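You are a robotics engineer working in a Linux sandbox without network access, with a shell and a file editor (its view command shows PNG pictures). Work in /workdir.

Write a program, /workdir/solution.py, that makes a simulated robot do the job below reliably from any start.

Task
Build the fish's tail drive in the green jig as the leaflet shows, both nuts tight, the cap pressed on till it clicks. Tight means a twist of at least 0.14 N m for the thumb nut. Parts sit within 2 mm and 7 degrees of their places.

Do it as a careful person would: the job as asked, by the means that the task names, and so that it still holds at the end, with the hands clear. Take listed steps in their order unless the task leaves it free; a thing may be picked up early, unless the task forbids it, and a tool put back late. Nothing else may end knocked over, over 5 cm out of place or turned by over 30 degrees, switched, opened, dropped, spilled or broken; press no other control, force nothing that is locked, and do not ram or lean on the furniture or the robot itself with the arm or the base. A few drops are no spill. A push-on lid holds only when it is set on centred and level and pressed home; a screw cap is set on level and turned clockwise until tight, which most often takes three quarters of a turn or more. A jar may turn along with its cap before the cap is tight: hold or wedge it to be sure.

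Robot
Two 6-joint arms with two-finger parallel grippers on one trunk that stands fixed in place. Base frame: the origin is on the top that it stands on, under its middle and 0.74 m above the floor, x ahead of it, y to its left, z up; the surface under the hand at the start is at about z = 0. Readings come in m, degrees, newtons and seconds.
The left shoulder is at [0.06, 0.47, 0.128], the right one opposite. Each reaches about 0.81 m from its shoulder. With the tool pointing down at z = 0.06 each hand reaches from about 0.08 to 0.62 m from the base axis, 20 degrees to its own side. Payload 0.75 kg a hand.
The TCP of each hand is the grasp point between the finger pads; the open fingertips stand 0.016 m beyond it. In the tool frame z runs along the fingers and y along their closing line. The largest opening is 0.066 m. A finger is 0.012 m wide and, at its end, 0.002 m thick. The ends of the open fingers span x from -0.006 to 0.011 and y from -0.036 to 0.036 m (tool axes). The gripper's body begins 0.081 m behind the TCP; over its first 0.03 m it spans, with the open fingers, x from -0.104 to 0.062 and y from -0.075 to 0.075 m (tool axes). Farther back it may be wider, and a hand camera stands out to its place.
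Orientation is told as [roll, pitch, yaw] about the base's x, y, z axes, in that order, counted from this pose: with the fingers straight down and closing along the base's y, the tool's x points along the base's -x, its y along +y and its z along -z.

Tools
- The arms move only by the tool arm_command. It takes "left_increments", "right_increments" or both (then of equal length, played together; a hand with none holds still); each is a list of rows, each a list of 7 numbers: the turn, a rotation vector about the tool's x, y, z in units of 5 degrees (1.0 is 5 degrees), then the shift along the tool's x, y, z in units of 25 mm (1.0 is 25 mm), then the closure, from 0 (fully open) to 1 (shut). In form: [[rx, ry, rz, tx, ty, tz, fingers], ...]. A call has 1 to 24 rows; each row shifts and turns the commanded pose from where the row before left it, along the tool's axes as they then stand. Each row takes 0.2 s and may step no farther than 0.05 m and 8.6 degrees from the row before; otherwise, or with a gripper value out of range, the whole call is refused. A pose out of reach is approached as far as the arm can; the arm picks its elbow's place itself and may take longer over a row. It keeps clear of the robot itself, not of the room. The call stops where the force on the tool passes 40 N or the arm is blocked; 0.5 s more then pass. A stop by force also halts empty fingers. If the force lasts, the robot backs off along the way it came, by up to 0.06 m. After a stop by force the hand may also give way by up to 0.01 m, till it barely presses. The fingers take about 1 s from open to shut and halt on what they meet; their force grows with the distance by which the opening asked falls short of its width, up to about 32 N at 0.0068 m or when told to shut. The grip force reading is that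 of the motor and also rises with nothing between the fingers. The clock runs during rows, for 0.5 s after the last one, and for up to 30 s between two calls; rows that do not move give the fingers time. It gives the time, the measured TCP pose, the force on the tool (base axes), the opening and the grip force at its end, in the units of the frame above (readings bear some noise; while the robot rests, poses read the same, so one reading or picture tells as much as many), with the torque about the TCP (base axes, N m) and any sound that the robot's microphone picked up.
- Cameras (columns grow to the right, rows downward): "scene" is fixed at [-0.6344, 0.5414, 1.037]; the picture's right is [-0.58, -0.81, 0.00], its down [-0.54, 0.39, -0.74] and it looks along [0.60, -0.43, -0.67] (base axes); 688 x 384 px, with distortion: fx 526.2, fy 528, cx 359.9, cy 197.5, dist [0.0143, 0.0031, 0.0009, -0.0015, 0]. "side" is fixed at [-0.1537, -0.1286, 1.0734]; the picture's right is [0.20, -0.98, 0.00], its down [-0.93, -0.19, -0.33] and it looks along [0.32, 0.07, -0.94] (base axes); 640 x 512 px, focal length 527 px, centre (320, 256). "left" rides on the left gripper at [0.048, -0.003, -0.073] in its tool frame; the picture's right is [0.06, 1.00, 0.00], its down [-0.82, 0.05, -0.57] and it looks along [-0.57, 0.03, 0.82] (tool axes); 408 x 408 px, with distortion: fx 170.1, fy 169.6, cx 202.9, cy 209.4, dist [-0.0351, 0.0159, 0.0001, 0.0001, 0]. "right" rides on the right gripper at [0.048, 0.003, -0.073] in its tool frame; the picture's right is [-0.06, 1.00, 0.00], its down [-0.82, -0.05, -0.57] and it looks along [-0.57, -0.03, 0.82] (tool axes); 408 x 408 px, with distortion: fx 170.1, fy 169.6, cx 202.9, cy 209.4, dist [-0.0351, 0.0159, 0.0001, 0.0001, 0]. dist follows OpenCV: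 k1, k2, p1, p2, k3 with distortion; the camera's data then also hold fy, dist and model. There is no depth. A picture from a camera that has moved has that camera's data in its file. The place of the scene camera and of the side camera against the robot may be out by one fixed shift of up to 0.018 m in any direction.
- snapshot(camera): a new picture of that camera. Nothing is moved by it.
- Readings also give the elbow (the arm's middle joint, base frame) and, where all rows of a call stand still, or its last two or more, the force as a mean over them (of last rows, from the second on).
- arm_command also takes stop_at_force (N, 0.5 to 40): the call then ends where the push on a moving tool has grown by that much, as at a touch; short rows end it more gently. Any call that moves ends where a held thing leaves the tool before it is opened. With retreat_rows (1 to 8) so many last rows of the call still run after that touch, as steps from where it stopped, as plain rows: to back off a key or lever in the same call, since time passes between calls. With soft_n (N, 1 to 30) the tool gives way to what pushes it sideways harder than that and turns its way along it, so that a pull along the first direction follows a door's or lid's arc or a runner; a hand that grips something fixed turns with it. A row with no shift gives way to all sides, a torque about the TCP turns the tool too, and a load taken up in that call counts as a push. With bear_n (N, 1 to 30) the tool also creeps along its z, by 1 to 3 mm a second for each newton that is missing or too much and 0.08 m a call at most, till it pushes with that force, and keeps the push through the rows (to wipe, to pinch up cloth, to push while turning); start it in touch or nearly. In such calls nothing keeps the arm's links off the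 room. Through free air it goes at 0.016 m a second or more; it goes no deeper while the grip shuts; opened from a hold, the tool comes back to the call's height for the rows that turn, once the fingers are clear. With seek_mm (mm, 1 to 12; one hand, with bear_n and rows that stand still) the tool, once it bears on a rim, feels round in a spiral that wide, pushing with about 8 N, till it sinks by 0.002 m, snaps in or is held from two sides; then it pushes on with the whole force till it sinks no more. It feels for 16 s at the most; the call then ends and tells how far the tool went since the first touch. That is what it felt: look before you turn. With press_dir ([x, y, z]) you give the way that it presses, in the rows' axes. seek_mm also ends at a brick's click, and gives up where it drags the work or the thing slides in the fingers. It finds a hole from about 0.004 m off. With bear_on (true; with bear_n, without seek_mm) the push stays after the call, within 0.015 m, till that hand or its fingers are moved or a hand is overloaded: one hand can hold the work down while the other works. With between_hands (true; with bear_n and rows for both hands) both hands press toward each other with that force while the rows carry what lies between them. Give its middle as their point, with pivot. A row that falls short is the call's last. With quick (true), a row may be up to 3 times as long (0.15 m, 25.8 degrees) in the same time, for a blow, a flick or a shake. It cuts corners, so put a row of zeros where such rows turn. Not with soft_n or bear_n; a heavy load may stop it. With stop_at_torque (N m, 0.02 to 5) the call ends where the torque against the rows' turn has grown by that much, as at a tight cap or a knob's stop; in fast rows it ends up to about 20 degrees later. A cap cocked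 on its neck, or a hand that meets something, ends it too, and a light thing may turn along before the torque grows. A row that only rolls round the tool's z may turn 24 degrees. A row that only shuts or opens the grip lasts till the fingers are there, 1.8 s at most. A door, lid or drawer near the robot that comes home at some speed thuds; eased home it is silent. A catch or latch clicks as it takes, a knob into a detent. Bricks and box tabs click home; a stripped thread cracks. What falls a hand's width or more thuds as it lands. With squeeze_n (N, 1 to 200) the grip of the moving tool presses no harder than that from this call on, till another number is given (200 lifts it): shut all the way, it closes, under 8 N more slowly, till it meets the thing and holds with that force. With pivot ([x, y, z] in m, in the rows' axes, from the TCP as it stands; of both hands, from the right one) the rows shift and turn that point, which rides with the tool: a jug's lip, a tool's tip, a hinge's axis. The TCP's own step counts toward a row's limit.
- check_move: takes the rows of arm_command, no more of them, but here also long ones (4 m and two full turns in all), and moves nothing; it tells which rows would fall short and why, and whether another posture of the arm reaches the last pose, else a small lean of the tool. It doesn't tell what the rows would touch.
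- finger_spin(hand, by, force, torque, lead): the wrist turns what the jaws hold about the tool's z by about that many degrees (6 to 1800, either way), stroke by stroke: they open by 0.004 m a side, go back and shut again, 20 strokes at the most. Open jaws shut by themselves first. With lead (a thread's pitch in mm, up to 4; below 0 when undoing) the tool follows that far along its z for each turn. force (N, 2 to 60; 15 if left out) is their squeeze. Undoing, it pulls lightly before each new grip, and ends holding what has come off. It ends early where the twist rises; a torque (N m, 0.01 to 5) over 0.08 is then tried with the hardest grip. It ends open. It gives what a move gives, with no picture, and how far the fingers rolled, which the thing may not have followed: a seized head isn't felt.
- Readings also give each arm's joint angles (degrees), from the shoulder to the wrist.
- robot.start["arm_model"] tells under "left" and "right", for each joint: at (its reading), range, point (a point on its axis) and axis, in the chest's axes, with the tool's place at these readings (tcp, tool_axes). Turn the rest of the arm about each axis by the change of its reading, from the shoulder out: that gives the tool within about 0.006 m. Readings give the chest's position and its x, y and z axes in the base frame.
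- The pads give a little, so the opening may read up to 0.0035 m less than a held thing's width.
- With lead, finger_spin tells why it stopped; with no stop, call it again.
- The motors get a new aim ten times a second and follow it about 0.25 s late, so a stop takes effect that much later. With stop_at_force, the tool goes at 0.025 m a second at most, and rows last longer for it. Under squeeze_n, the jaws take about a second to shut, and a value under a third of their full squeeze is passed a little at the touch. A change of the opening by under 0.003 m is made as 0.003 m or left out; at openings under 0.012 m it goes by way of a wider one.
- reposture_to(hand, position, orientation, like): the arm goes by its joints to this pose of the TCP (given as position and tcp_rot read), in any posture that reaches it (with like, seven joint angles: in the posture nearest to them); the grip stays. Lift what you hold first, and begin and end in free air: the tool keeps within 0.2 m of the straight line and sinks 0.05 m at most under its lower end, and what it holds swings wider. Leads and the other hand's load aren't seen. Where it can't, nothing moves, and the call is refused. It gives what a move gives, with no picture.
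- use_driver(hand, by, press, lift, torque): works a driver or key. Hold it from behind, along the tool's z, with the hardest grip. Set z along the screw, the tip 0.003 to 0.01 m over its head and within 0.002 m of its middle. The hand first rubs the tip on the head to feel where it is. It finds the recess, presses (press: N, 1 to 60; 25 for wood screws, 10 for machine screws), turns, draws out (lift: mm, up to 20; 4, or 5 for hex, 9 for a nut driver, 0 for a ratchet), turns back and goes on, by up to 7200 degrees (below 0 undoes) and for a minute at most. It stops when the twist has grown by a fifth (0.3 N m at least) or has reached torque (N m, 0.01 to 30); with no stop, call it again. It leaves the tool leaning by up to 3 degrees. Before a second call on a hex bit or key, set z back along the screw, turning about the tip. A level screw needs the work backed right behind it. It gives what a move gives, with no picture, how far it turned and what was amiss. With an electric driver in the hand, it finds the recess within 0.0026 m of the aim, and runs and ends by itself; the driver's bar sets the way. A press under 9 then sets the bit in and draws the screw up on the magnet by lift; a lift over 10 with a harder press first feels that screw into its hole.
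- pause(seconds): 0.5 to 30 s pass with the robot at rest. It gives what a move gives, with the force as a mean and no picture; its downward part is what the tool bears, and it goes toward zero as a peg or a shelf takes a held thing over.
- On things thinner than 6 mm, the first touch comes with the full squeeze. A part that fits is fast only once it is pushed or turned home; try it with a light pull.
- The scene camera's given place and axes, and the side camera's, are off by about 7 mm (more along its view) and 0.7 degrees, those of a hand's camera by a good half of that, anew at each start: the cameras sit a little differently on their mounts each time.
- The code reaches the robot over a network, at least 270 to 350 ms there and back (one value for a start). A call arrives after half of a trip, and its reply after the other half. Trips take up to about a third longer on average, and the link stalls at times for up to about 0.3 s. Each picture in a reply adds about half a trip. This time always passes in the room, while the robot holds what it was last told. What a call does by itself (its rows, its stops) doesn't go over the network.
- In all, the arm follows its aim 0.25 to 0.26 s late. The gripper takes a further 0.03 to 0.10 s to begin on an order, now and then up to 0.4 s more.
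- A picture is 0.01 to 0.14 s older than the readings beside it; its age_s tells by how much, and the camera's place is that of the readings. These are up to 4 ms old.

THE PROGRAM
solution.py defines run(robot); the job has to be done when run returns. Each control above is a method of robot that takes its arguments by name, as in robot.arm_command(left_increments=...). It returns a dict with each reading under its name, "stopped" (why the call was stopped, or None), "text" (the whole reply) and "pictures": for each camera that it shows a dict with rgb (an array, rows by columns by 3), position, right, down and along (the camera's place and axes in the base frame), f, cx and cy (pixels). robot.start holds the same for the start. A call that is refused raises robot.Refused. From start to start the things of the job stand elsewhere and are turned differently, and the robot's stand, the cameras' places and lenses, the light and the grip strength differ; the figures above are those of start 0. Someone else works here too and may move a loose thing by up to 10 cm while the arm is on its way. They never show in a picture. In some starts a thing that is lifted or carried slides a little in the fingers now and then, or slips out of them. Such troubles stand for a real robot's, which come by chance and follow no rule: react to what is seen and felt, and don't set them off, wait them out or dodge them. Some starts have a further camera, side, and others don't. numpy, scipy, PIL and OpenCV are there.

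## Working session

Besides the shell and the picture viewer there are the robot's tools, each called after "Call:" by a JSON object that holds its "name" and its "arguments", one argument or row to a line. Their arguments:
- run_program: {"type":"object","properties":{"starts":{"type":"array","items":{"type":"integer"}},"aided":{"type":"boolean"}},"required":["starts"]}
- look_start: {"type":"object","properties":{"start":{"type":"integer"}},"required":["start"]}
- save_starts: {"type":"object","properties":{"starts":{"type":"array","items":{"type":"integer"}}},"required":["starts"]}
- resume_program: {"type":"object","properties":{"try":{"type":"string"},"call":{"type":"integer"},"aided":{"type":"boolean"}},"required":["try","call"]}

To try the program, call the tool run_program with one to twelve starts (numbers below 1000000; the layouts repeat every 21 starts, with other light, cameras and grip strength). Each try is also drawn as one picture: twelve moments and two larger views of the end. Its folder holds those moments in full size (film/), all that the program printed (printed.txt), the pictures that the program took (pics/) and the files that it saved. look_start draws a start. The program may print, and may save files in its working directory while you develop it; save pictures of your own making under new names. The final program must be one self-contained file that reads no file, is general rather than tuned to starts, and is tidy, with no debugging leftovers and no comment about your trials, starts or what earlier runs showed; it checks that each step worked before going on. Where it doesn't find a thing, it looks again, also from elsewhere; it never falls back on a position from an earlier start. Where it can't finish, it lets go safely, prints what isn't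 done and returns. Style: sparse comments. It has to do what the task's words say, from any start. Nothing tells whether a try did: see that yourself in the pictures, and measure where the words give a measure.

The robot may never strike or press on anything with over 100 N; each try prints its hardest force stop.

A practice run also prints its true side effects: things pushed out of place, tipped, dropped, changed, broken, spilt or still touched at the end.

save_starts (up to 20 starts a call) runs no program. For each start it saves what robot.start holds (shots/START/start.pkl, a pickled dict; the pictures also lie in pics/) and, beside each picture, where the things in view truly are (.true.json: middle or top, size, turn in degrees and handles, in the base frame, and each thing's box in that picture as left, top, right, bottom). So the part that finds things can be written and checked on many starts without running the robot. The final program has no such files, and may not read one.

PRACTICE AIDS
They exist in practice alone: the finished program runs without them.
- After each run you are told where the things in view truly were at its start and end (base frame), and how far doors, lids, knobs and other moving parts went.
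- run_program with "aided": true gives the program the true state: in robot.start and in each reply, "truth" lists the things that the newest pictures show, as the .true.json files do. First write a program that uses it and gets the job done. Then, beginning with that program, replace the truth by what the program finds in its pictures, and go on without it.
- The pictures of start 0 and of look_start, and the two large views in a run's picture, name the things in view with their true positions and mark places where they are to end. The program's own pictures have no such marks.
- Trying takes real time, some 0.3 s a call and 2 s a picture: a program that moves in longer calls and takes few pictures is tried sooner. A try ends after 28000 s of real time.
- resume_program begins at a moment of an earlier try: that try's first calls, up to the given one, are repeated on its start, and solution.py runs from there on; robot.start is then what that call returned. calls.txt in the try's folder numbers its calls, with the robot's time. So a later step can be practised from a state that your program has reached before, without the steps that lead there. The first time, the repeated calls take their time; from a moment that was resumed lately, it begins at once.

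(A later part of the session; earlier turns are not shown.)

```bash
cd /workdir; cat src/d_fit.py src/e_search.py
```

```text
# ---------------------------------------------------------------- rendering and model fitting

class View:
    """An undistorted picture."""

    def __init__(self, picture, blur=0.7):
        self.f, self.cx, self.cy = (float(picture[k]) for k in ('f', 'cx', 'cy'))
        rgb = np.asarray(picture['rgb'])[:, :, :3].astype(np.float32)
        self.h, self.w = rgb.shape[:2]
        ideal = np.array([[self.f, 0, self.cx], [0, self.f, self.cy], [0, 0, 1]])
        real = ideal.copy()
        real[1, 1] = picture.get('fy', self.f)
        maps = cv2.initUndistortRectifyMap(real, np.asarray(picture.get('dist', np.zeros(5)), float), None,
                                           ideal, (self.w, self.h), cv2.CV_32FC1)
        self.rgb = cv2.remap(rgb, *maps, cv2.INTER_CUBIC, borderMode=cv2.BORDER_REPLICATE)
        axes = np.array([picture['right'], picture['down'], picture['along']], float).T
        u, _, vt = np.linalg.svd(axes)
        self.given = pose(u @ vt, picture['position'])
        self.blur, self.maps = blur, {}

    def project(self, points):
        points = np.asarray(points, float)
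        return points[..., :2] / np.maximum(points[..., 2:], 1e-3) * self.f + [self.cx, self.cy]

    def ray(self, u, v):
        return np.array([(u - self.cx) / self.f, (v - self.cy) / self.f, 1.0])

    def window(self, points, margin):
        points = points[points[:, 2] > 0.01]
        if not len(points):
            return None
        uv = self.project(points)
        x0, y0 = np.maximum(np.floor(uv.min(0) - margin), 0).astype(int)
        x1, y1 = np.minimum(np.ceil(uv.max(0) + margin), [self.w, self.h]).astype(int)
        return (x0, y0, x1 - x0, y1 - y0) if min(x1 - x0, y1 - y0) > 4 else None


def spread(counts):
    owner = np.repeat(np.arange(len(counts)), counts)
    return owner, np.arange(len(owner)) - np.repeat(np.cumsum(counts) - counts, counts)


def raster(view, quads, window, fine):
    """Index of the nearest quad (0 for none, else index + 1) and inverse depth, at `fine` samples a pixel."""
    w, h = int(window[2] * fine), int(window[3] * fine)
    step = 1 / (fine * view.f)
    x0 = (window[0] - 0.5 - view.cx) / view.f + step / 2
    y0 = (window[1] - 0.5 - view.cy) / view.f + step / 2
    normal = np.cross(quads[:, 2] - quads[:, 0], quads[:, 3] - quads[:, 1])
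    offset = (normal * quads[:, 0]).sum(1)
    shown = np.flatnonzero((offset < -1e-13) & (quads[:, :, 2].max(1) > 0.005))
    q, plane = quads[shown], normal[shown] / offset[shown, None]
    rows = (q[:, :, 1] / np.maximum(q[:, :, 2], 1e-6) - y0) / step
    behind = q[:, :, 2].min(1) < 0.001
    top = np.where(behind, 0, np.ceil(rows.min(1)).clip(0, h)).astype(int)
    end = np.where(behind, h, (np.floor(rows.max(1)) + 1).clip(0, h)).astype(int)
    face, row = spread(np.maximum(end - top, 0))
    row += top[face]
    y = y0 + row * step
    edges = np.cross(np.roll(q, -1, 1), q)[face]
    a, rest = edges[:, :, 0], edges[:, :, 1] * y[:, None] + edges[:, :, 2]
    a = np.where(np.abs(a) < 1e-20, 1e-20, a)
    bound = np.where(np.abs(edges).sum(2) > 0, (-rest / a - x0) / step, -1.0)
    left = np.ceil(np.where(a > 0, bound, -1).max(1)).clip(0, w).astype(int)
    right = (np.floor(np.where(a < 0, bound, w).min(1)) + 1).clip(0, w).astype(int)
    counts = np.maximum(right - left, 0)
    run = np.arange(counts.sum()) - np.repeat(np.cumsum(counts) - counts, counts)
    near = plane[face, 0] * (x0 + left * step) + plane[face, 1] * y + plane[face, 2]
    start = (np.clip(near * 2 ** 24, 0, 2 ** 40).astype(np.int64) << 14) + shown[face] + 1
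    slope = np.clip(plane[face, 0] * step * 2 ** 24, -2 ** 30, 2 ** 30).astype(np.int64) << 14
    buffer = np.zeros(w * h, np.int64)
    np.maximum.at(buffer, np.repeat(row * w + left, counts) + run,
                  np.repeat(start, counts) + np.repeat(slope, counts) * run)
    buffer = buffer.reshape(h, w)
    return (buffer & 0x3FFF).astype(np.int32), (buffer >> 14).astype(np.float32) / 2 ** 24


def smooth(image, sigma):
    if sigma < 0.2:
        return image
    return cv2.GaussianBlur(image, (0, 0), sigma, borderType=cv2.BORDER_REPLICATE).reshape(image.shape)


class Match:
    """Compares the edges of rendered bodies, each a (mesh, pose in the camera), with a picture."""

    def __init__(self, view, bodies, window, scale=1, fine=3):
        self.view, self.bodies, self.scale, self.fine = view, bodies, scale, fine
        x0, y0 = window[:2]
        self.w, self.h = w, h = max(window[2] // scale, 1), max(window[3] // scale, 1)
        self.window = (x0, y0, w * scale, h * scale)
        quads = np.concatenate([apply(T, mesh.faces) for mesh, T in bodies])
        index, self.nearness = raster(view, quads, self.window, fine / scale + 1e-9)
        starts = np.cumsum([1] + [len(mesh.faces) for mesh, _ in bodies])
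        self.alike = np.concatenate([[0]] + [mesh.alike + k for (mesh, _), k in zip(bodies, starts)]).astype(np.int32)
        self.index = self.alike[index]
        self.owner = np.r_[-1, np.repeat(np.arange(len(bodies)), [len(mesh.faces) for mesh, _ in bodies])]
        self.shading = sparse.block_diag([np.zeros((1, 1))] + [m.shading for m, _ in bodies], 'csr', np.float32)
        self.picture = cv2.resize(view.rgb[y0:y0 + h * scale, x0:x0 + w * scale], (w, h),
                                  interpolation=cv2.INTER_AREA)
        self.sigma = np.hypot(view.blur / scale, 0.5)
        self.edges = self.find_edges()
        marks = np.zeros(h * w, np.uint8)
        for edge in self.edges:
            marks[edge[0]] = 1
        self.used = np.flatnonzero(cv2.dilate(marks.reshape(h, w), np.ones((5, 5), np.uint8)))
        self.solve_colours()

    def find_edges(self):
        found = []
        for axis, (dy, dx) in enumerate(((0, 1), (1, 0))):
            rows, cols = self.index.shape
            y, x = np.nonzero(self.index[:rows - dy, :cols - dx] != self.index[dy:, dx:])
            a, b = self.index[y, x], self.index[y + dy, x + dx]
            na, nb = self.nearness[y, x], self.nearness[y + dy, x + dx]
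            owner = self.owner[np.where(na > nb, a, b)]
            u = (x + 0.5 + dx / 2) * self.scale / self.fine + self.window[0] - 0.5
            v = (y + 0.5 + dy / 2) * self.scale / self.fine + self.window[1] - 0.5
            cell = y // self.fine * self.w + x // self.fine
            across = (x + dx) // self.fine + (y + dy) // self.fine * self.w
            found.append((cell, across, a, b, owner, (u - self.view.cx) / self.view.f,
                          (v - self.view.cy) / self.view.f, np.maximum(na, nb), axis))
        return found

    def band_pass(self, image, sigma):
        low = smooth(image, sigma)
        return (low - smooth(low, 1.6)).reshape(self.w * self.h, -1)[self.used]

    def coverage(self):
        n = self.fine
        by_pixel = self.index.reshape(self.h, n, self.w, n).transpose(0, 2, 1, 3).ravel()
        return sparse.csr_matrix((np.full(len(by_pixel), 1 / n ** 2, np.float32), by_pixel,
                                  np.arange(0, len(by_pixel) + 1, n * n)), (self.w * self.h, len(self.owner)))

    def solve_colours(self):
        self.seen = self.band_pass(self.picture, 0.5)
        self.colours = np.zeros((len(self.owner), 3), np.float32)
        self.error, self.weight, self.noise = self.seen, np.ones(len(self.used), np.float32), 1.0
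        self.cover = self.coverage()
        terms = (self.cover @ self.shading).tocsc()
        present = np.flatnonzero(np.diff(terms.indptr))
        if not len(present) or len(self.used) < 20:
            return
        basis = self.band_pass(terms[:, present].toarray(order='C').reshape(self.h, self.w, -1), self.sigma)
        for _ in range(3):
            weighted = basis.T * self.weight
            solution = np.linalg.solve(weighted @ basis + 0.01 * np.eye(len(present)), weighted @ self.seen)
            self.error = self.seen - basis @ solution.astype(np.float32)
            power = (self.error ** 2).mean(1)
            self.noise = max(float(np.sqrt(np.median(power))) * 1.3, 0.15)
            local = np.zeros(self.h * self.w, np.float32)
            local[self.used] = power
            local = smooth(local.reshape(self.h, self.w), 1.2).ravel()[self.used]
            self.weight = 1 / (1 + local / (2 * self.noise) ** 2)
        self.colours = (self.shading[:, present] @ solution).astype(np.float32)

    def slopes(self, body):
        """Change of the band-passed rendering with a twist of that body in the camera frame."""
        total = np.zeros((self.h * self.w, 18), np.float32)
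        for cell, across, a, b, owner, x, y, near, axis in self.edges:
            k = np.flatnonzero(owner == body)
            x, y, near, zero = x[k], y[k], near[k], np.zeros(len(k))
            flow = ([near, zero, -x * near, -x * y, 1 + x * x, -y] if axis == 0 else
                    [zero, near, -y * near, -1 - y * y, x * y, x])
            jump = (self.colours[a[k]] - self.colours[b[k]]) * (self.view.f / self.scale / self.fine / 2)
            change = (jump[:, :, None] * np.stack(flow, 1)[:, None, :]).reshape(-1, 18).astype(np.float32)
            both = sparse.csc_matrix((np.ones(2 * len(k), np.float32), np.c_[cell[k], across[k]].ravel(),
                                      np.arange(0, 2 * len(k) + 1, 2)), (self.h * self.w, len(k)))
            total += both @ change
        return self.band_pass(total.reshape(self.h, self.w, 18), self.sigma).reshape(-1, 6)

    def mask(self, body):
        return (self.cover @ (self.owner == body).astype(np.float32)).reshape(self.h, self.w)

    def gain(self):
        """Edge energy that the rendering explains."""
        return float((self.seen ** 2).sum() - (self.error ** 2).sum())

    def share(self, body):
        """Part of the edge energy along that body's edges that the rendering explains."""
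        near = np.zeros(self.h * self.w, np.float32)
        for edge in self.edges:
            near[edge[0][edge[4] == body]] = 1
        near = cv2.dilate(near.reshape(self.h, self.w), np.ones((3, 3), np.uint8)).ravel()[self.used]
        return float(1 - (near @ (self.error ** 2).sum(1) + 1) / (near @ (self.seen ** 2).sum(1) + 1))


class Shot:
    """A view, the meshes in it, and their poses in the camera as a function of the unknowns."""

    def __init__(self, view, meshes, poses, framed=(0,), limit=None):
        self.view, self.meshes, self.poses, self.framed, self.limit = view, meshes, poses, framed, limit

    def match(self, x, scale=1, window=None):
        placed = self.poses(x)
        window = window or self.frame(x, scale)
        if window is None:
            return None
        fine = 4 if window[2] * window[3] < 12000 * scale ** 2 else 3
        return Match(self.view, list(zip(self.meshes, placed)), window, scale, fine)

    def frame(self, x, scale=1):
        placed = self.poses(x)
        points = np.concatenate([apply(placed[i], self.meshes[i].points) for i in self.framed])
        window = self.view.window(points, 5 * scale + 2)
        if window and self.limit:
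            x0, y0 = np.maximum(window[:2], self.limit[:2])
            x1, y1 = np.minimum(np.add(window[:2], window[2:]), np.add(self.limit[:2], self.limit[2:]))
            window = (x0, y0, x1 - x0, y1 - y0) if min(x1 - x0, y1 - y0) > 4 else None
        return window

    def equations(self, x, scale):
        self.last = match = self.match(x, scale)
        if match is None or len(match.used) < 20:
            return 0.0, 0.0
        placed = self.poses(x)
        moved = [self.poses(x + 1e-6 * e) for e in np.eye(len(x))]
        J = np.zeros((3 * len(match.used), len(x)), np.float32)
        for body, T in enumerate(placed):
            D = np.array([m[body] @ inv(T) - np.eye(4) for m in moved]) / 1e-6
            chain = np.stack([D[:, 0, 3], D[:, 1, 3], D[:, 2, 3], D[:, 2, 1], D[:, 0, 2], D[:, 1, 0]])
            if np.abs(chain).max() > 1e-4:
                J += match.slopes(body) @ chain.astype(np.float32)
        # Neighbouring pixels and the three colours are far from independent.
        weighted = J.T * (np.repeat(match.weight, 3) / (match.noise ** 2 * 40))
        return (weighted @ J).astype(float), (weighted @ match.error.ravel()).astype(float)


def fit(shots, sigma, start=None, scales=(2, 1), rounds=8):
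    """Gauss-Newton for unknowns with a prior of zero and the given spread; gives them and their information."""
    sigma = np.asarray(sigma, float)
    prior = np.diag(sigma ** -2.0) if sigma.ndim == 1 else np.linalg.inv(sigma)
    x = np.zeros(len(sigma)) if start is None else np.array(start, float)
    H = np.zeros_like(prior)
    for scale in scales:
        for _ in range(rounds):
            parts = [shot.equations(x, scale) for shot in shots]
            H = sum(p[0] for p in parts) + np.zeros_like(prior)
            step = np.linalg.solve(H + prior, sum(p[1] for p in parts) - prior @ x)
            x = x + 1.2 * step
            if step @ (H + prior) @ step < (0.5 if scale == scales[-1] else 3.0):
                break
    return x, H


# ---------------------------------------------------------------- search by colour

# Limits of warmth, greenness and lightness against the table; each rises over its first and falls over its last pair.
PAINTS = {
    'green': ((-0.3, -0.2, 0.25, 0.4), (0.08, 0.2, 8, 9), (-9, -8, 8, 9)),
    'grey': ((0.04, 0.1, 0.26, 0.36), (-0.14, -0.1, 0.02, 0.05), (-2.4, -2.0, -0.15, 0.0)),
    'white': ((0.1, 0.2, 0.4, 0.5), (-0.08, -0.05, 0.06, 0.09), (-0.9, -0.45, 8, 9)),
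    'steel': ((0.02, 0.08, 0.35, 0.5), (-0.14, -0.1, 0.04, 0.08), (-1.6, -1.2, 8, 9)),
    'red': ((0.2, 0.45, 8, 9), (-9, -8, -0.22, -0.1), (-9, -8, 8, 9)),
    'blue': ((-9, -8, -0.35, -0.12), (-9, -8, 0.03, 0.08), (-9, -8, 8, 9)),
    'brass': ((0.25, 0.55, 8, 9), (0.06, 0.14, 8, 9), (-9, -8, 8, 9)),
    'wood': ((0.3, 0.5, 1.0, 1.25), (-0.07, -0.02, 0.09, 0.14), (-9, -8, 8, 9)),
    'table': ((-0.16, -0.08, 0.07, 0.12), (-0.08, -0.04, 0.04, 0.08), (-1.1, -0.7, 8, 9)),
    'orange': ((0.65, 0.95, 8, 9), (-0.3, -0.22, 8, 9), (-9, -8, 8, 9)),
}
GLOSSY = ('steel', 'brass', 'orange')


def tones(rgb):
    r, g, b = np.moveaxis(np.log(np.maximum(rgb, 0) + 8), -1, 0)
    return np.stack([r - b, g - (r + b) / 2, g], -1)


def table_tone(views):
    """The commonest pale tone on the working area."""
    samples = []
    for view in views:
        v, u = np.mgrid[4:view.h:4, 4:view.w:4].reshape(2, -1)
        rays = np.c_[(u - view.cx) / view.f, (v - view.cy) / view.f, np.ones(len(u))] @ view.pose[:3, :3].T
        spot = view.pose[:3, 3] - rays * view.pose[2, 3] / np.minimum(rays[:, 2:], -1e-3)
        tone = tones(smooth(view.rgb, 1.5)[v, u])
        samples.append(tone[(np.abs(spot[:, 0] - 0.18) < 0.18) & (np.abs(spot[:, 1]) < 0.42)
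                            & (tone[:, 2] > 4.1) & (tone[:, 0] < 0.12) & (np.abs(tone[:, 1] - 0.03) < 0.08)])
    samples = np.concatenate(samples)
    middle = np.median(samples, 0)
    for _ in range(3):
        middle = np.median(samples[np.abs(samples[:, 0] - middle[0]) < 0.04], 0)
    return middle


def paint_map(view, paint):
    if paint not in view.maps:
        tone = tones(smooth(view.rgb, 0.6)) - view.table
        found = np.prod([np.interp(tone[..., i], limits, (0, 1, 1, 0)) for i, limits in enumerate(PAINTS[paint])], 0)
        if paint in GLOSSY:
            found = np.maximum(found, (view.rgb[..., 0] > 238) & (tone[..., 2] > 0.2))
        view.maps[paint] = found.astype(np.float32)
    return view.maps[paint]


class Plan:
    """A view turned to look straight down, so that a level at the given height is true to scale."""

    def __init__(self, view, centre, height, reach, step):
        self.step, self.height, self.size = step, height, int(2 * reach / step) + 1
        self.corner = np.array([centre[0] - reach, centre[1] + reach])
        eye = view.pose[:3, 3]
        self.camera = inv(pose(np.diag([1.0, -1.0, -1.0]), eye))
        self.f = (eye[2] - height) / step
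        self.cx, self.cy = (eye[0] - self.corner[0]) / step, (self.corner[1] - eye[1]) / step
        v, u = np.mgrid[:self.size, :self.size]
        local = apply(inv(view.pose), self.place(u, v))
        self.lookup = np.where(local[..., 2:] > 0.01, view.project(local), -9).clip(-9, 9999).astype(np.float32)
        self.view, self.maps = view, {}
        self.valid = self.warp(view.free)

    def place(self, u, v):
        return np.stack([self.corner[0] + u * self.step, self.corner[1] - v * self.step, 0 * u + self.height], -1)

    def warp(self, image):
        return cv2.remap(image, self.lookup, None, cv2.INTER_LINEAR)

    def paint(self, paint):
        if paint not in self.maps:
            self.maps[paint] = self.warp(paint_map(self.view, paint) * self.view.free)
        return self.maps[paint]

    def score(self, mesh, T, reach):
        """Best likeness of the mesh's coloured outline when slid by up to reach, and the pose there."""
        local = apply(self.camera @ T, mesh.points)
        uv = local[:, :2] / np.maximum(local[:, 2:], 0.02) * self.f + [self.cx, self.cy]
        n = int(reach / self.step) + 1
        (x0, y0), (x1, y1) = np.maximum(uv.min(0) - 4, n).astype(int), np.minimum(uv.max(0) + 5, self.size - n).astype(int)
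        if min(x1 - x0, y1 - y0) < 4:
            return -1.0, T
        index, _ = raster(self, apply(self.camera @ T, mesh.faces), (x0, y0, x1 - x0, y1 - y0), 1)
        cut = np.s_[y0 - n:y1 + n, x0 - n:x1 + n]
        total = weights = 0
        for paint in np.unique(mesh.paints):
            inside = np.r_[False, mesh.paints == paint][index].astype(np.float32)
            if paint not in PAINTS or inside.sum() < 3:
                continue
            around = cv2.dilate(inside, np.ones((7, 7), np.uint8)) - inside
            (a, seen_a), (b, seen_b) = ([cv2.matchTemplate(image[cut], mask, cv2.TM_CCORR) / (mask.sum() + 1e-3)
                                         for image in (self.paint(paint), self.valid)] for mask in (inside, around))
            weight = inside.sum() ** 0.25
            total = total + weight * (a / np.maximum(seen_a, 0.7) - b / np.maximum(seen_b, 0.3))
            weights += weight
        if not weights:
            return -1.0, T
        _, best, _, (u, v) = cv2.minMaxLoc(total / weights)
        return best, shift((u - n) * self.step, (n - v) * self.step) @ T


def search(view, mesh, guess, reach, sweep):
    """Slides the mesh within reach and turns it within the sweep; gives (score, pose) of its best few places."""
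    size = norm(mesh.high[:2] - mesh.low[:2])
    step = max(size / 70, 0.6 * norm(view.pose[:3, 3] - guess[:3, 3]) / view.f)
    points = apply(guess, mesh.points)
    height = np.median(points[:, 2]) if size < 0.06 else points[:, 2].min() + 0.005
    eye = view.pose[:3, 3]
    shadow = eye + (points - eye) * (eye[2] - height) / np.maximum(eye[2] - points[:, 2:], 0.03)
    span = min(np.linalg.norm(shadow[:, :2] - guess[:2, 3], axis=1).max() * 1.3, 0.35)
    plan = Plan(view, guess[:2, 3], height, span + 2 * reach + 8 * step, step)
    count = int(np.ceil(sweep / (12 * DEG)))
    turns = (np.arange(count) - (count - 1) / 2) * sweep / count if count else [0.0]
    tried = sorted((plan.score(mesh, guess @ flat(0, 0, 0, a), reach) for a in turns), key=lambda t: -t[0])
    found = []
    for score, T in tried:
        if len(found) < 2 and all(abs(wrap(yaw_of(T) - yaw_of(other))) > 40 * DEG for _, other in found):
            for angle in (6 * DEG, 3 * DEG, 1.5 * DEG) if count else (0.0,):
                score, T = max((plan.score(mesh, T @ flat(0, 0, 0, a), 4 * step) for a in {0.0, angle, -angle}),
                               key=lambda t: t[0])
            found.append((score, T))
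    return sorted(found, key=lambda t: -t[0])


def painted(view, meshes):
    """The view reduced to the meshes' paints; fits to it converge from far off."""
    plain = copy.copy(view)
    plain.rgb = np.zeros_like(view.rgb)
    for i, paint in enumerate(sorted({p for mesh in meshes for p in mesh.paints.tolist()} & set(PAINTS))):
        plain.rgb[..., i % 3] += 100 * paint_map(view, paint) * view.free
    return plain
```

```bash
cd /workdir; cat src/f_chain.py src/g_arm.py src/h_sight.py
```

```text
# ---------------------------------------------------------------- kinematics

JOINTS = [0, 1, 3, 4, 5, 6]


def pointing_down(position, yaw):
    return pose(spin(yaw) @ DOWN, position)


def heading(T):
    return yaw_of(T[:3, :3] @ DOWN)


class Chain:
    def __init__(self, model, chest):
        self.rest = np.array(model['at'])[JOINTS] * DEG
        self.limits = np.array(model['range'])[JOINTS].T * DEG
        self.points = np.array(model['point'])[JOINTS] + [0, 0, chest[2]]
        self.axes = np.array(model['axis'])[JOINTS]
        self.axes /= np.linalg.norm(self.axes, axis=1)[:, None]
        u, _, vt = np.linalg.svd(np.array(model['tool_axes']).T)
        self.end = pose(u @ vt, np.add(model['tcp'], [0, 0, chest[2]]))
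        self.base, self.clockwise = self.points[1], np.sign(self.axes[5] @ self.end[:3, 2])
        self.span = norm(self.points[2] - self.base) + norm(self.points[4] - self.points[2])

    def links(self, q):
        """The tool's pose, and the direction and a point of each joint's axis."""
        R, t, axes, points = np.eye(3), np.zeros(3), [], []
        for axis, point, angle in zip(self.axes, self.points, q - self.rest):
            axes.append(R @ axis)
            points.append(R @ point + t)
            R = R @ turn(axis * angle)
            t = points[-1] - R @ point
        return pose(R, t) @ self.end, np.array(axes), np.array(points)

    def tool(self, q):
        return self.links(q)[0]

    def torques(self, q):
        """Gravity's torque on each joint."""
        T, axes, points = self.links(q)
        masses = [(1, 0.8, 0.3 * points[1] + 0.7 * points[2]), (2, 0.35, 0.5 * (points[2] + points[3])),
                  (3, 0.4, 0.5 * (points[3] + points[4])), (4, 0.8, 0.6 * points[4] + 0.4 * T[:3, 3])]
        levers = np.array([sum((m * (c - points[j]) for link, m, c in masses if link >= j), np.zeros(3))
                           for j in range(6)])
        return 9.81 * (axes[:, 1] * levers[:, 0] - axes[:, 0] * levers[:, 1])

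    def refine(self, goal, q):
        q = np.array(q, float)
        for _ in range(30):
            T, axes, points = self.links(q)
            error = np.r_[goal[:3, 3] - T[:3, 3], cv2.Rodrigues(goal[:3, :3] @ T[:3, :3].T)[0].ravel()]
            if norm(error) < 2e-5:
                return q
            J = np.vstack([np.cross(axes, T[:3, 3] - points).T, axes.T])
            step = np.linalg.solve(J.T @ J + 1e-7 * np.eye(6), J.T @ error)
            q += step * min(1, 0.5 / np.abs(step).max())
        return None

    def wrist(self, T):
        """Where the wrist is, from the shoulder, for a pose of the tool."""
        return T[:3, 3] - norm(self.end[:3, 3] - self.points[4]) * T[:3, 2] - self.base

    def solve(self, goal, margin=3 * DEG):
        """Joint angles for a pose with the elbow up and the wrist bent down, or None."""
        wrist = self.wrist(goal)
        if norm(wrist) > self.span - 0.008:
            return None
        q = np.array([np.arctan2(wrist[1], wrist[0]) * self.axes[0, 2], 0.2, 1.4, 0, 1.54, 0])
        x_axis = self.tool(q)[:3, :3].T @ goal[:3, 0]
        q[5] = np.arctan2(x_axis[1], x_axis[0]) * self.clockwise
        q = self.refine(goal, q)
        if q is None:
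            return None
        q[5] = wrap(q[5])
        return q if self.allows(q, margin) and q[4] > 15 * DEG else None

    def allows(self, q, margin=2 * DEG):
        return bool(np.all(q > self.limits[0] + margin) and np.all(q < self.limits[1] - margin))


# ---------------------------------------------------------------- arms

OPEN = 66 * MM
TIP = 15.8 * MM
# Spread of an arm's errors: joint offsets, joint sag for each N m, and the tool's pose on the wrist.
ARM_ERRORS = np.r_[np.array([1.5, 1.5, 1.5, 3, 3, 3, 0.001, 0.1, 0.2, 0.7, 0.7, 0.001]) * DEG,
                   np.array([0.5, 0.4, 1.0]) * MM, np.full(3, 0.2 * DEG)]


class Trouble(Exception):
    """A step did not work out."""


class Arm:
    """Tracks the pose an arm was told to hold, and the pose at which its tool truly is."""

    def __init__(self, rig, hand):
        self.rig, self.hand = rig, hand
        start = rig.robot.start
        self.chain = Chain(start['arm_model'][hand], start['chest position'])
        self.errors = np.zeros(18)
        self.take(start)
        self.mount, self.blur, self.table = inv(self.read) @ View(start['pictures'][hand]).given, 0.8, None
        self.closure, self.load = 1 - min(self.gap / OPEN, 1), None
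        self.lose_aim()

    def take(self, reply):
        angles = Rotation.from_euler('xyz', reply[self.hand + '_tcp_rot'], degrees=True)
        self.read = pose(angles.as_matrix() @ DOWN, reply[self.hand + '_position'])
        q = np.array(reply[self.hand + '_joint angles'])[JOINTS] * DEG
        exact = self.chain.refine(self.read, q)
        self.q = exact if exact is not None and np.abs(exact - q).max() < DEG else q
        self.gap = reply[self.hand + '_finger_gap']
        self.force = np.array(reply[self.hand + '_ft_force'])
        self.twist = reply[self.hand + '_moment'][2]

    def true(self, q, errors=None):
        errors = self.errors if errors is None else errors
        return self.chain.tool(q + errors[:6] + errors[6:12] * self.chain.torques(q)) @ twist(errors[12:])

    @property
    def tool(self):
        return self.true(self.q)

    def joints(self, goal, near=None):
        """The readings at which the tool truly has that pose, or None."""
        goal = goal @ inv(twist(self.errors[12:]))
        q = self.chain.solve(goal) if near is None else self.chain.refine(goal, near + self.errors[:6])
        if q is None:
            return None
        q = q - self.errors[:6] - self.errors[6:12] * self.chain.torques(q)
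        return q if self.chain.allows(q) else None

    def lag(self, q, direction):
        """How far each joint's aim leads its reading when it moves that way, or is best left at rest (0)."""
        load = self.chain.torques(q)[1]
        middle = np.array([0, -0.12 - 0.125 * load, -0.45, 0, 0, 0]) * DEG
        width = np.array([0.14, 0.15 + 0.08 * abs(load), 0.42, 0.18, 0.22, 0.25]) * DEG
        return middle + direction * width

    def lose_aim(self):
        measured = 'now the measured one' in (self.rig.reply.get('stopped') or '')
        self.aim_q = self.q + self.lag(self.q, 0) * (not measured)
        self.aim, self.synced = self.chain.tool(self.aim_q), False

    def sync(self):
        """Makes the aim known again; for free air only."""
        if not self.synced:
            self.aim_q = self.q + self.lag(self.q, 0)
            self.aim = self.chain.tool(self.aim_q)
            angles = Rotation.from_matrix(self.aim[:3, :3] @ DOWN).as_euler('xyz', degrees=True)
            self.rig.call('reposture_to', hand=self.hand, position=self.aim[:3, 3].tolist(),
                          orientation=angles.tolist(), like=np.insert(self.q / DEG, 2, 0).tolist())
            self.synced = True

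    def rows(self, aims):
        rows, last = [], self.aim
        for q in aims:
            T = self.chain.tool(q)
            step = untwist(inv(last) @ T)
            rows.append([*(step[3:] / (5 * DEG)).tolist(), *(step[:3] / 0.025).tolist(), float(self.closure)])
            last = T
        return rows

    def send(self, aims, **options):
        """One row for each set of joint aims."""
        for first in range(0, len(aims), 24):
            batch = aims[first:first + 24]
            reply = self.rig.call('arm_command', **{self.hand + '_increments': self.rows(batch)}, **options)
            fault = reply['stopped'] or next((key for key in reply if 'out of reach' in key), None)
            if fault:
                self.lose_aim()
                raise Trouble(f'the {self.hand} arm stopped: {fault}')
            self.aim_q, self.aim = batch[-1], self.chain.tool(batch[-1])

    def paced(self, aims, speed):
        """Rows along joint aims that start and end gently."""
        aims = np.array([self.aim_q, *aims])
        aims = np.concatenate([np.linspace(a, b, int(np.abs(b - a).max() / (4 * DEG)) + 2)[:-1]
                               for a, b in zip(aims, aims[1:])] + [aims[-1:]])
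        tools = [self.chain.tool(q) for q in aims]
        steps = [untwist(inv(a) @ b) for a, b in zip(tools, tools[1:])]
        times = np.cumsum([0] + [max(norm(s[:3]) / (0.2 * speed), norm(s[3:]) / (7.5 * DEG), 1e-9) for s in steps])
        count = int(np.ceil(times[-1])) + (2 if times[-1] > 1 else 0)
        paces = np.minimum(np.minimum(np.arange(count) + 1, count - np.arange(count)) * 0.36, 1)
        at = np.cumsum(paces) / paces.sum() * times[-1]
        return list(np.stack([np.interp(at, times, column) for column in aims.T], 1))

    def follow(self, path, speed=0.15, free=True):
        """Moves through joint readings, leading each joint by its play, and comes to rest."""
        aims, last = [], self.q
        for q in path:
            aims.append(q + self.lag(q, np.clip((q - last) / (0.1 * DEG), -1, 1)))
            last = q
        first = self.q + self.lag(self.q, np.clip((path[0] - self.q) / (0.3 * DEG), -1, 1))
        self.send([first] + self.paced([first] + aims, speed) + [aims[-1], last + self.lag(last, 0)])
        # The aim wanders a little with every call; in free air the readings tell where to.
        drift = self.read[:3, 3] - self.chain.tool(last)[:3, 3]
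        if free and norm(drift) < 4 * MM:
            q = self.chain.refine(shift(*drift / 2) @ self.aim, self.aim_q)
            if q is not None:
                self.aim_q, self.aim = q, self.chain.tool(q)

    def through(self, goals, speed=0.06, free=True):
        """Moves in straight lines through the poses."""
        here, q, path = self.tool, self.q, []
        for goal in goals:
            step = np.r_[goal[:3, 3] - here[:3, 3], turn_vector(goal[:3, :3] @ here[:3, :3].T)]
            count = int(max(norm(step[:3]) / 0.015, norm(step[3:]) / (5 * DEG))) + 1
            for part in np.arange(1, count + 1) / count:
                q = self.joints(pose(turn(step[3:] * part) @ here[:3, :3], here[:3, 3] + step[:3] * part), q)
                if q is None:
                    raise Trouble(f'out of the {self.hand} arm\'s reach')
                path.append(q)
            here = goal
        self.follow(path, speed, free)

    def straight(self, goal, speed=0.06, free=True):
        self.through([goal], speed, free)

    def dither(self, goals):
        """Goes to each of some nearby poses in turn."""
        aims, last = [], self.q
        for goal in goals:
            q = self.joints(goal, last)
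            if q is None:
                raise Trouble(f'out of the {self.hand} arm\'s reach')
            aims += [q + self.lag(q, np.clip((q - last) / (0.1 * DEG), -1, 1))] * 2
            last = q
        self.send(aims + [last + self.lag(last, 0)])

    @property
    def rolled(self):
        return self.chain.clockwise * self.aim_q[5]

    def roll(self, angle, step, **options):
        """Turns the wrist alone, clockwise; tells whether it got there."""
        count = int(np.ceil(abs(angle) / step))
        rows = [[0, 0, float(angle / count / (5 * DEG)), 0, 0, 0, self.closure]] * count
        if self.rig.call('arm_command', **{self.hand + '_increments': rows}, **options)['stopped']:
            self.lose_aim()
            return False
        self.aim_q = self.aim_q + [0, 0, 0, 0, 0, self.chain.clockwise * angle]
        self.aim = self.chain.tool(self.aim_q)
        return True

    def feel(self, **options):
        """Leaves it to the robot to press straight down."""
        way = (-self.read[2, :3]).tolist()
        self.rig.call('arm_command', **{self.hand + '_increments': [[0] * 6 + [self.closure]] * 3}, press_dir=way, **options)
        self.lose_aim()

    def miss(self, goal, point=(0, 0, TIP)):
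        """The shift of a point of the tool, and the turn, that are still to go."""
        here = self.tool
        return np.r_[apply(goal, point) - apply(here, point), turn_vector(goal[:3, :3] @ here[:3, :3].T)]

    def set_gap(self, gap, **options):
        self.closure = float(np.clip(1 - gap / OPEN, 0, 1))
        self.send([self.aim_q] * 2, **options)


class Rig:
    """The robot's two arms."""

    def __init__(self, robot):
        self.robot, self.reply, self.heard = robot, robot.start, ''
        self.arms = [Arm(self, hand) for hand in ('left', 'right')]

    def call(self, control, **arguments):
        try:
            self.reply = getattr(self.robot, control)(**arguments)
        except self.robot.Refused as refusal:
            raise Trouble(f'{control} was refused: {refusal}') from None
        for arm in self.arms:
            arm.take(self.reply)
        self.heard += str(self.reply.get('heard') or '')
        return self.reply

    def other(self, arm):
        return self.arms[arm is self.arms[0]]


# ---------------------------------------------------------------- sight

def doubt(across, height, tilt, yaw):
    return np.array([across * MM, across * MM, height * MM, tilt * DEG, tilt * DEG, yaw * DEG])


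class Body:
    """Meshes that move as one. Its pose is in the base frame, or in the tool's while it is held."""

    def __init__(self, members, pose, sigma=None, held=False):
        self.members = members if isinstance(members, list) else [(members, np.eye(4))]
        self.pose, self.sigma, self.held = pose, sigma, held


def look(arm):
    try:
        reply = arm.rig.robot.snapshot(camera=arm.hand)
    except arm.rig.robot.Refused as refusal:
        raise Trouble(f'no picture: {refusal}') from None
    view = View(reply['pictures'][arm.hand])
    view.arm, view.q, view.gap = arm, arm.q, arm.gap
    return register(view)


def register(view):
    """Gives the view what is known by now of its arm and camera."""
    arm = view.arm
    view.tool = arm.true(view.q)
    view.pose, view.blur = view.tool @ arm.mount, arm.blur
    if arm.table is not getattr(view, 'table', None):
        view.table, view.maps = arm.table, {}
    quads = np.concatenate([apply(T, mesh.faces) for mesh, T in zip(FINGERS, finger_poses(arm.mount, view.gap))])
    index, _ = raster(view, quads, (0, 0, view.w, view.h), 1)
    view.free = cv2.erode((index == 0).astype(np.float32), np.ones((5, 5), np.uint8))
    return view


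def finger_poses(mount, gap):
    return [inv(mount) @ shift(y=side * gap / 2) for side in (1, -1)]


def calibrate_camera(arm, views):
    """Finds how the camera sits, and how sharp it is, from the fingers in its pictures."""
    sigma, nominal = doubt(3, 5, 0.35, 0.35), arm.mount

    def mount(x):
        return shift(*x[:3]) @ nominal @ pose(turn(x[3:]))

    def likeness(x):
        return np.mean([match.share(0) + match.share(1) for match in (shot.match(x) for shot in shots)])

    shots = [Shot(view, FINGERS, lambda x, gap=view.gap: finger_poses(mount(x), gap), (0, 1), (0, 130, view.w, 270))
             for view in views]
    x = max((fit([shot], sigma, None, (16, 11, 7, 4, 2))[0] for shot in shots), key=likeness)
    x = fit(shots, sigma, x, (2, 1))[0]
    scores = {}
    for blur in (0.5, 0.75, 1.0, 1.3, 1.7):
        for view in views:
            view.blur = blur
        scores[blur] = likeness(x)
    arm.mount, arm.blur = mount(x), max(scores, key=scores.get)
    return scores[arm.blur] / 2


class Sighting:
    """Fits bodies, and the tool's own small error, to a view. Only the first `framed` bodies set the window."""

    def __init__(self, view, bodies, framed=1, tool=doubt(0.7, 0.7, 0.2, 0.2), coarse=(), scales=(2, 1)):
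        self.view, self.bodies = view, bodies
        self.meshes = [mesh for body in bodies for mesh, _ in body.members] + FINGERS
        self.firsts = np.cumsum([0] + [len(body.members) for body in bodies])
        loose = [body for body in bodies if body.sigma is not None]
        self.slots = [7 + 7 * loose.index(body) if body in loose else None for body in bodies]
        # Each loose body also gets a shift along the line of sight, as one picture tells depth badly.
        spreads = [tool, [1.5 * MM]] + [s for body in loose for s in (body.sigma, [1.2 * MM])]
        self.prior = block_diag(*(s if np.ndim(s) == 2 else np.diag(np.square(s)) for s in spreads))
        self.shot = Shot(view, self.meshes, self.poses, range(self.firsts[framed]))
        self.x, self.H = np.zeros(len(self.prior)), None
        if coarse:
            self.shot.view = painted(view, self.meshes[:self.firsts[framed]])
            self.refine(coarse)
            self.shot.view = view
        self.refine(scales)

    def refine(self, scales):
        self.x, self.H = fit([self.shot], self.prior, self.x, scales)

    def placed(self, k, x=None):
        x = self.x if x is None else x
        slot = self.slots[k]
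        return self.bodies[k].pose @ twist(x[slot:slot + 6]) if slot else self.bodies[k].pose

    def poses(self, x):
        mount = self.view.arm.mount
        eyes = inv(self.view.tool @ twist(x[:6]) @ mount), inv(mount)
        frames = [eyes[body.held] @ self.placed(k, x) for k, body in enumerate(self.bodies)]
        for T, slot in zip(frames, self.slots):
            if slot:
                T[:3, 3] *= 1 + x[slot + 6] / norm(T[:3, 3])
        return [T @ local for T, body in zip(frames, self.bodies) for _, local in body.members] \
            + finger_poses(mount, self.view.gap + x[6])

    def seen(self, k=0):
        """The body's pose as this arm would have it from here."""
        return self.view.tool @ inv(self.view.tool @ twist(self.x[:6])) @ self.placed(k)

    def share(self, k=0, member=0):
        return self.shot.last.share(self.firsts[k] + member) if self.shot.last else 0.0

    def spread(self, k=0):
        """Covariance of a body's pose."""
        cut = slice(self.slots[k], self.slots[k] + 6)
        return np.linalg.inv(self.H + np.linalg.inv(self.prior))[cut, cut]

    def tool_weight(self):
        """Whitens the error of the tool's pose as the picture alone tells it."""
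        H = self.H + block_diag(np.zeros((6, 6)), np.linalg.inv(self.prior[6:, 6:]))
        H = H[:6, :6] - H[:6, 6:] @ np.linalg.solve(H[6:, 6:], H[6:, :6])
        spread = np.linalg.inv(H / 4 + np.diag(doubt(50, 50, 10, 10) ** -2.0)) + np.diag(doubt(0.2, 0.2, 0.06, 0.06) ** 2)
        return np.linalg.inv(np.linalg.cholesky(spread))


def coarse_scales(view, body):
    mesh = body.members[0][0]
    where = (view.tool @ body.pose if body.held else body.pose)[:3, 3]
    size = norm(mesh.high - mesh.low) * view.f / norm(view.pose[:3, 3] - where)
    return sorted({int(np.clip(size / parts, 2, 12)) for parts in (18, 36)}, reverse=True)


class Calibration:
    """The arms' errors and the jig's pose, from all sightings of the jig."""

    def __init__(self, arms, jig):
        self.arms, self.first, self.jig = arms, jig, jig
        self.x, self.records = np.zeros(3 + 18 * len(arms)), {}
        self.sigma = np.r_[0.05, 0.05, 0.3, np.tile(ARM_ERRORS, len(arms))]
        self.spread = np.diag(self.sigma ** 2)

    def add(self, sighting, jig):
        """Takes a sighting in which the jig was held fixed at that pose."""
        view = sighting.view
        self.records[view.arm.hand, view.q.tobytes()] = \
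            view.arm, view.q, inv(jig) @ view.tool @ twist(sighting.x[:6]), sighting.tool_weight()

    def slots(self, arm):
        return np.r_[:3, 3 + 18 * self.arms.index(arm) + np.arange(18)]

    def in_jig(self, arm, q, x):
        return inv(self.first @ flat(x[0], x[1], 0, x[2])) @ arm.true(q, x[3:])

    def solve(self, rounds=3):
        for _ in range(rounds):
            H, g = np.diag(self.sigma ** -2.0), -self.x / self.sigma ** 2
            for arm, q, T, weight in self.records.values():
                slots = self.slots(arm)
                r, J = jacobian(lambda x: weight @ untwist(inv(T) @ self.in_jig(arm, q, x)), self.x[slots])
                trust = 1 / (1 + r @ r / 12)
                H[np.ix_(slots, slots)] += trust * J.T @ J
                g[slots] -= trust * J.T @ r
            self.spread = np.linalg.inv(H)
            self.x = self.x + self.spread @ g
        self.jig = self.first @ flat(self.x[0], self.x[1], 0, self.x[2])
        for arm in self.arms:
            arm.errors = self.x[self.slots(arm)[3:]]

    def tool_doubt(self, arm, q):
        """How far the tool may be from where it is reckoned, against the jig."""
        slots = self.slots(arm)
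        T = self.in_jig(arm, q, self.x[slots])
        J = jacobian(lambda x: untwist(inv(T) @ self.in_jig(arm, q, x)), self.x[slots])[1]
        return np.hypot(np.sqrt(np.diag(J @ self.spread[np.ix_(slots, slots)] @ J.T)), doubt(0.4, 0.4, 0.15, 0.15))


def blobs(view, paint, height):
    """Outlines on a level at that height of the patches of one paint."""
    mask = (paint_map(view, paint) * view.free > 0.5).astype(np.uint8)
    count, labels = cv2.connectedComponents(cv2.morphologyEx(mask, cv2.MORPH_CLOSE, np.ones((3, 3), np.uint8)))
    v, u = np.nonzero(labels)
    rays = np.c_[(u - view.cx) / view.f, (v - view.cy) / view.f, np.ones(len(u))] @ view.pose[:3, :3].T
    fall = -rays[:, 2] / np.linalg.norm(rays, axis=1)
    depth = (view.pose[2, 3] - height) / np.maximum(-rays[:, 2], 1e-3)
    spots, areas = view.pose[:2, 3] + rays[:, :2] * depth[:, None], (depth / view.f) ** 2 / np.maximum(-rays[:, 2], 1e-3)
    order = np.argsort(labels[v, u], kind='stable')
    for k in np.split(order, np.flatnonzero(np.diff(labels[v, u][order])) + 1):
        if len(k) >= 4 and fall[k].mean() > 0.5:
            yield spots[k], areas[k].sum()


def visible(view, body):
    """The part of a body that lies in the picture and is not hidden by the fingers."""
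    local = apply(inv(view.pose) @ body.pose, body.members[0][0].cloud)
    u, v = view.project(local).round().clip(-1, 9999).astype(int).T
    inside = (local[:, 2] > 0.02) & (u >= 0) & (v >= 0) & (u < view.w) & (v < view.h)
    return view.free[v[inside], u[inside]].sum() / len(local)
```

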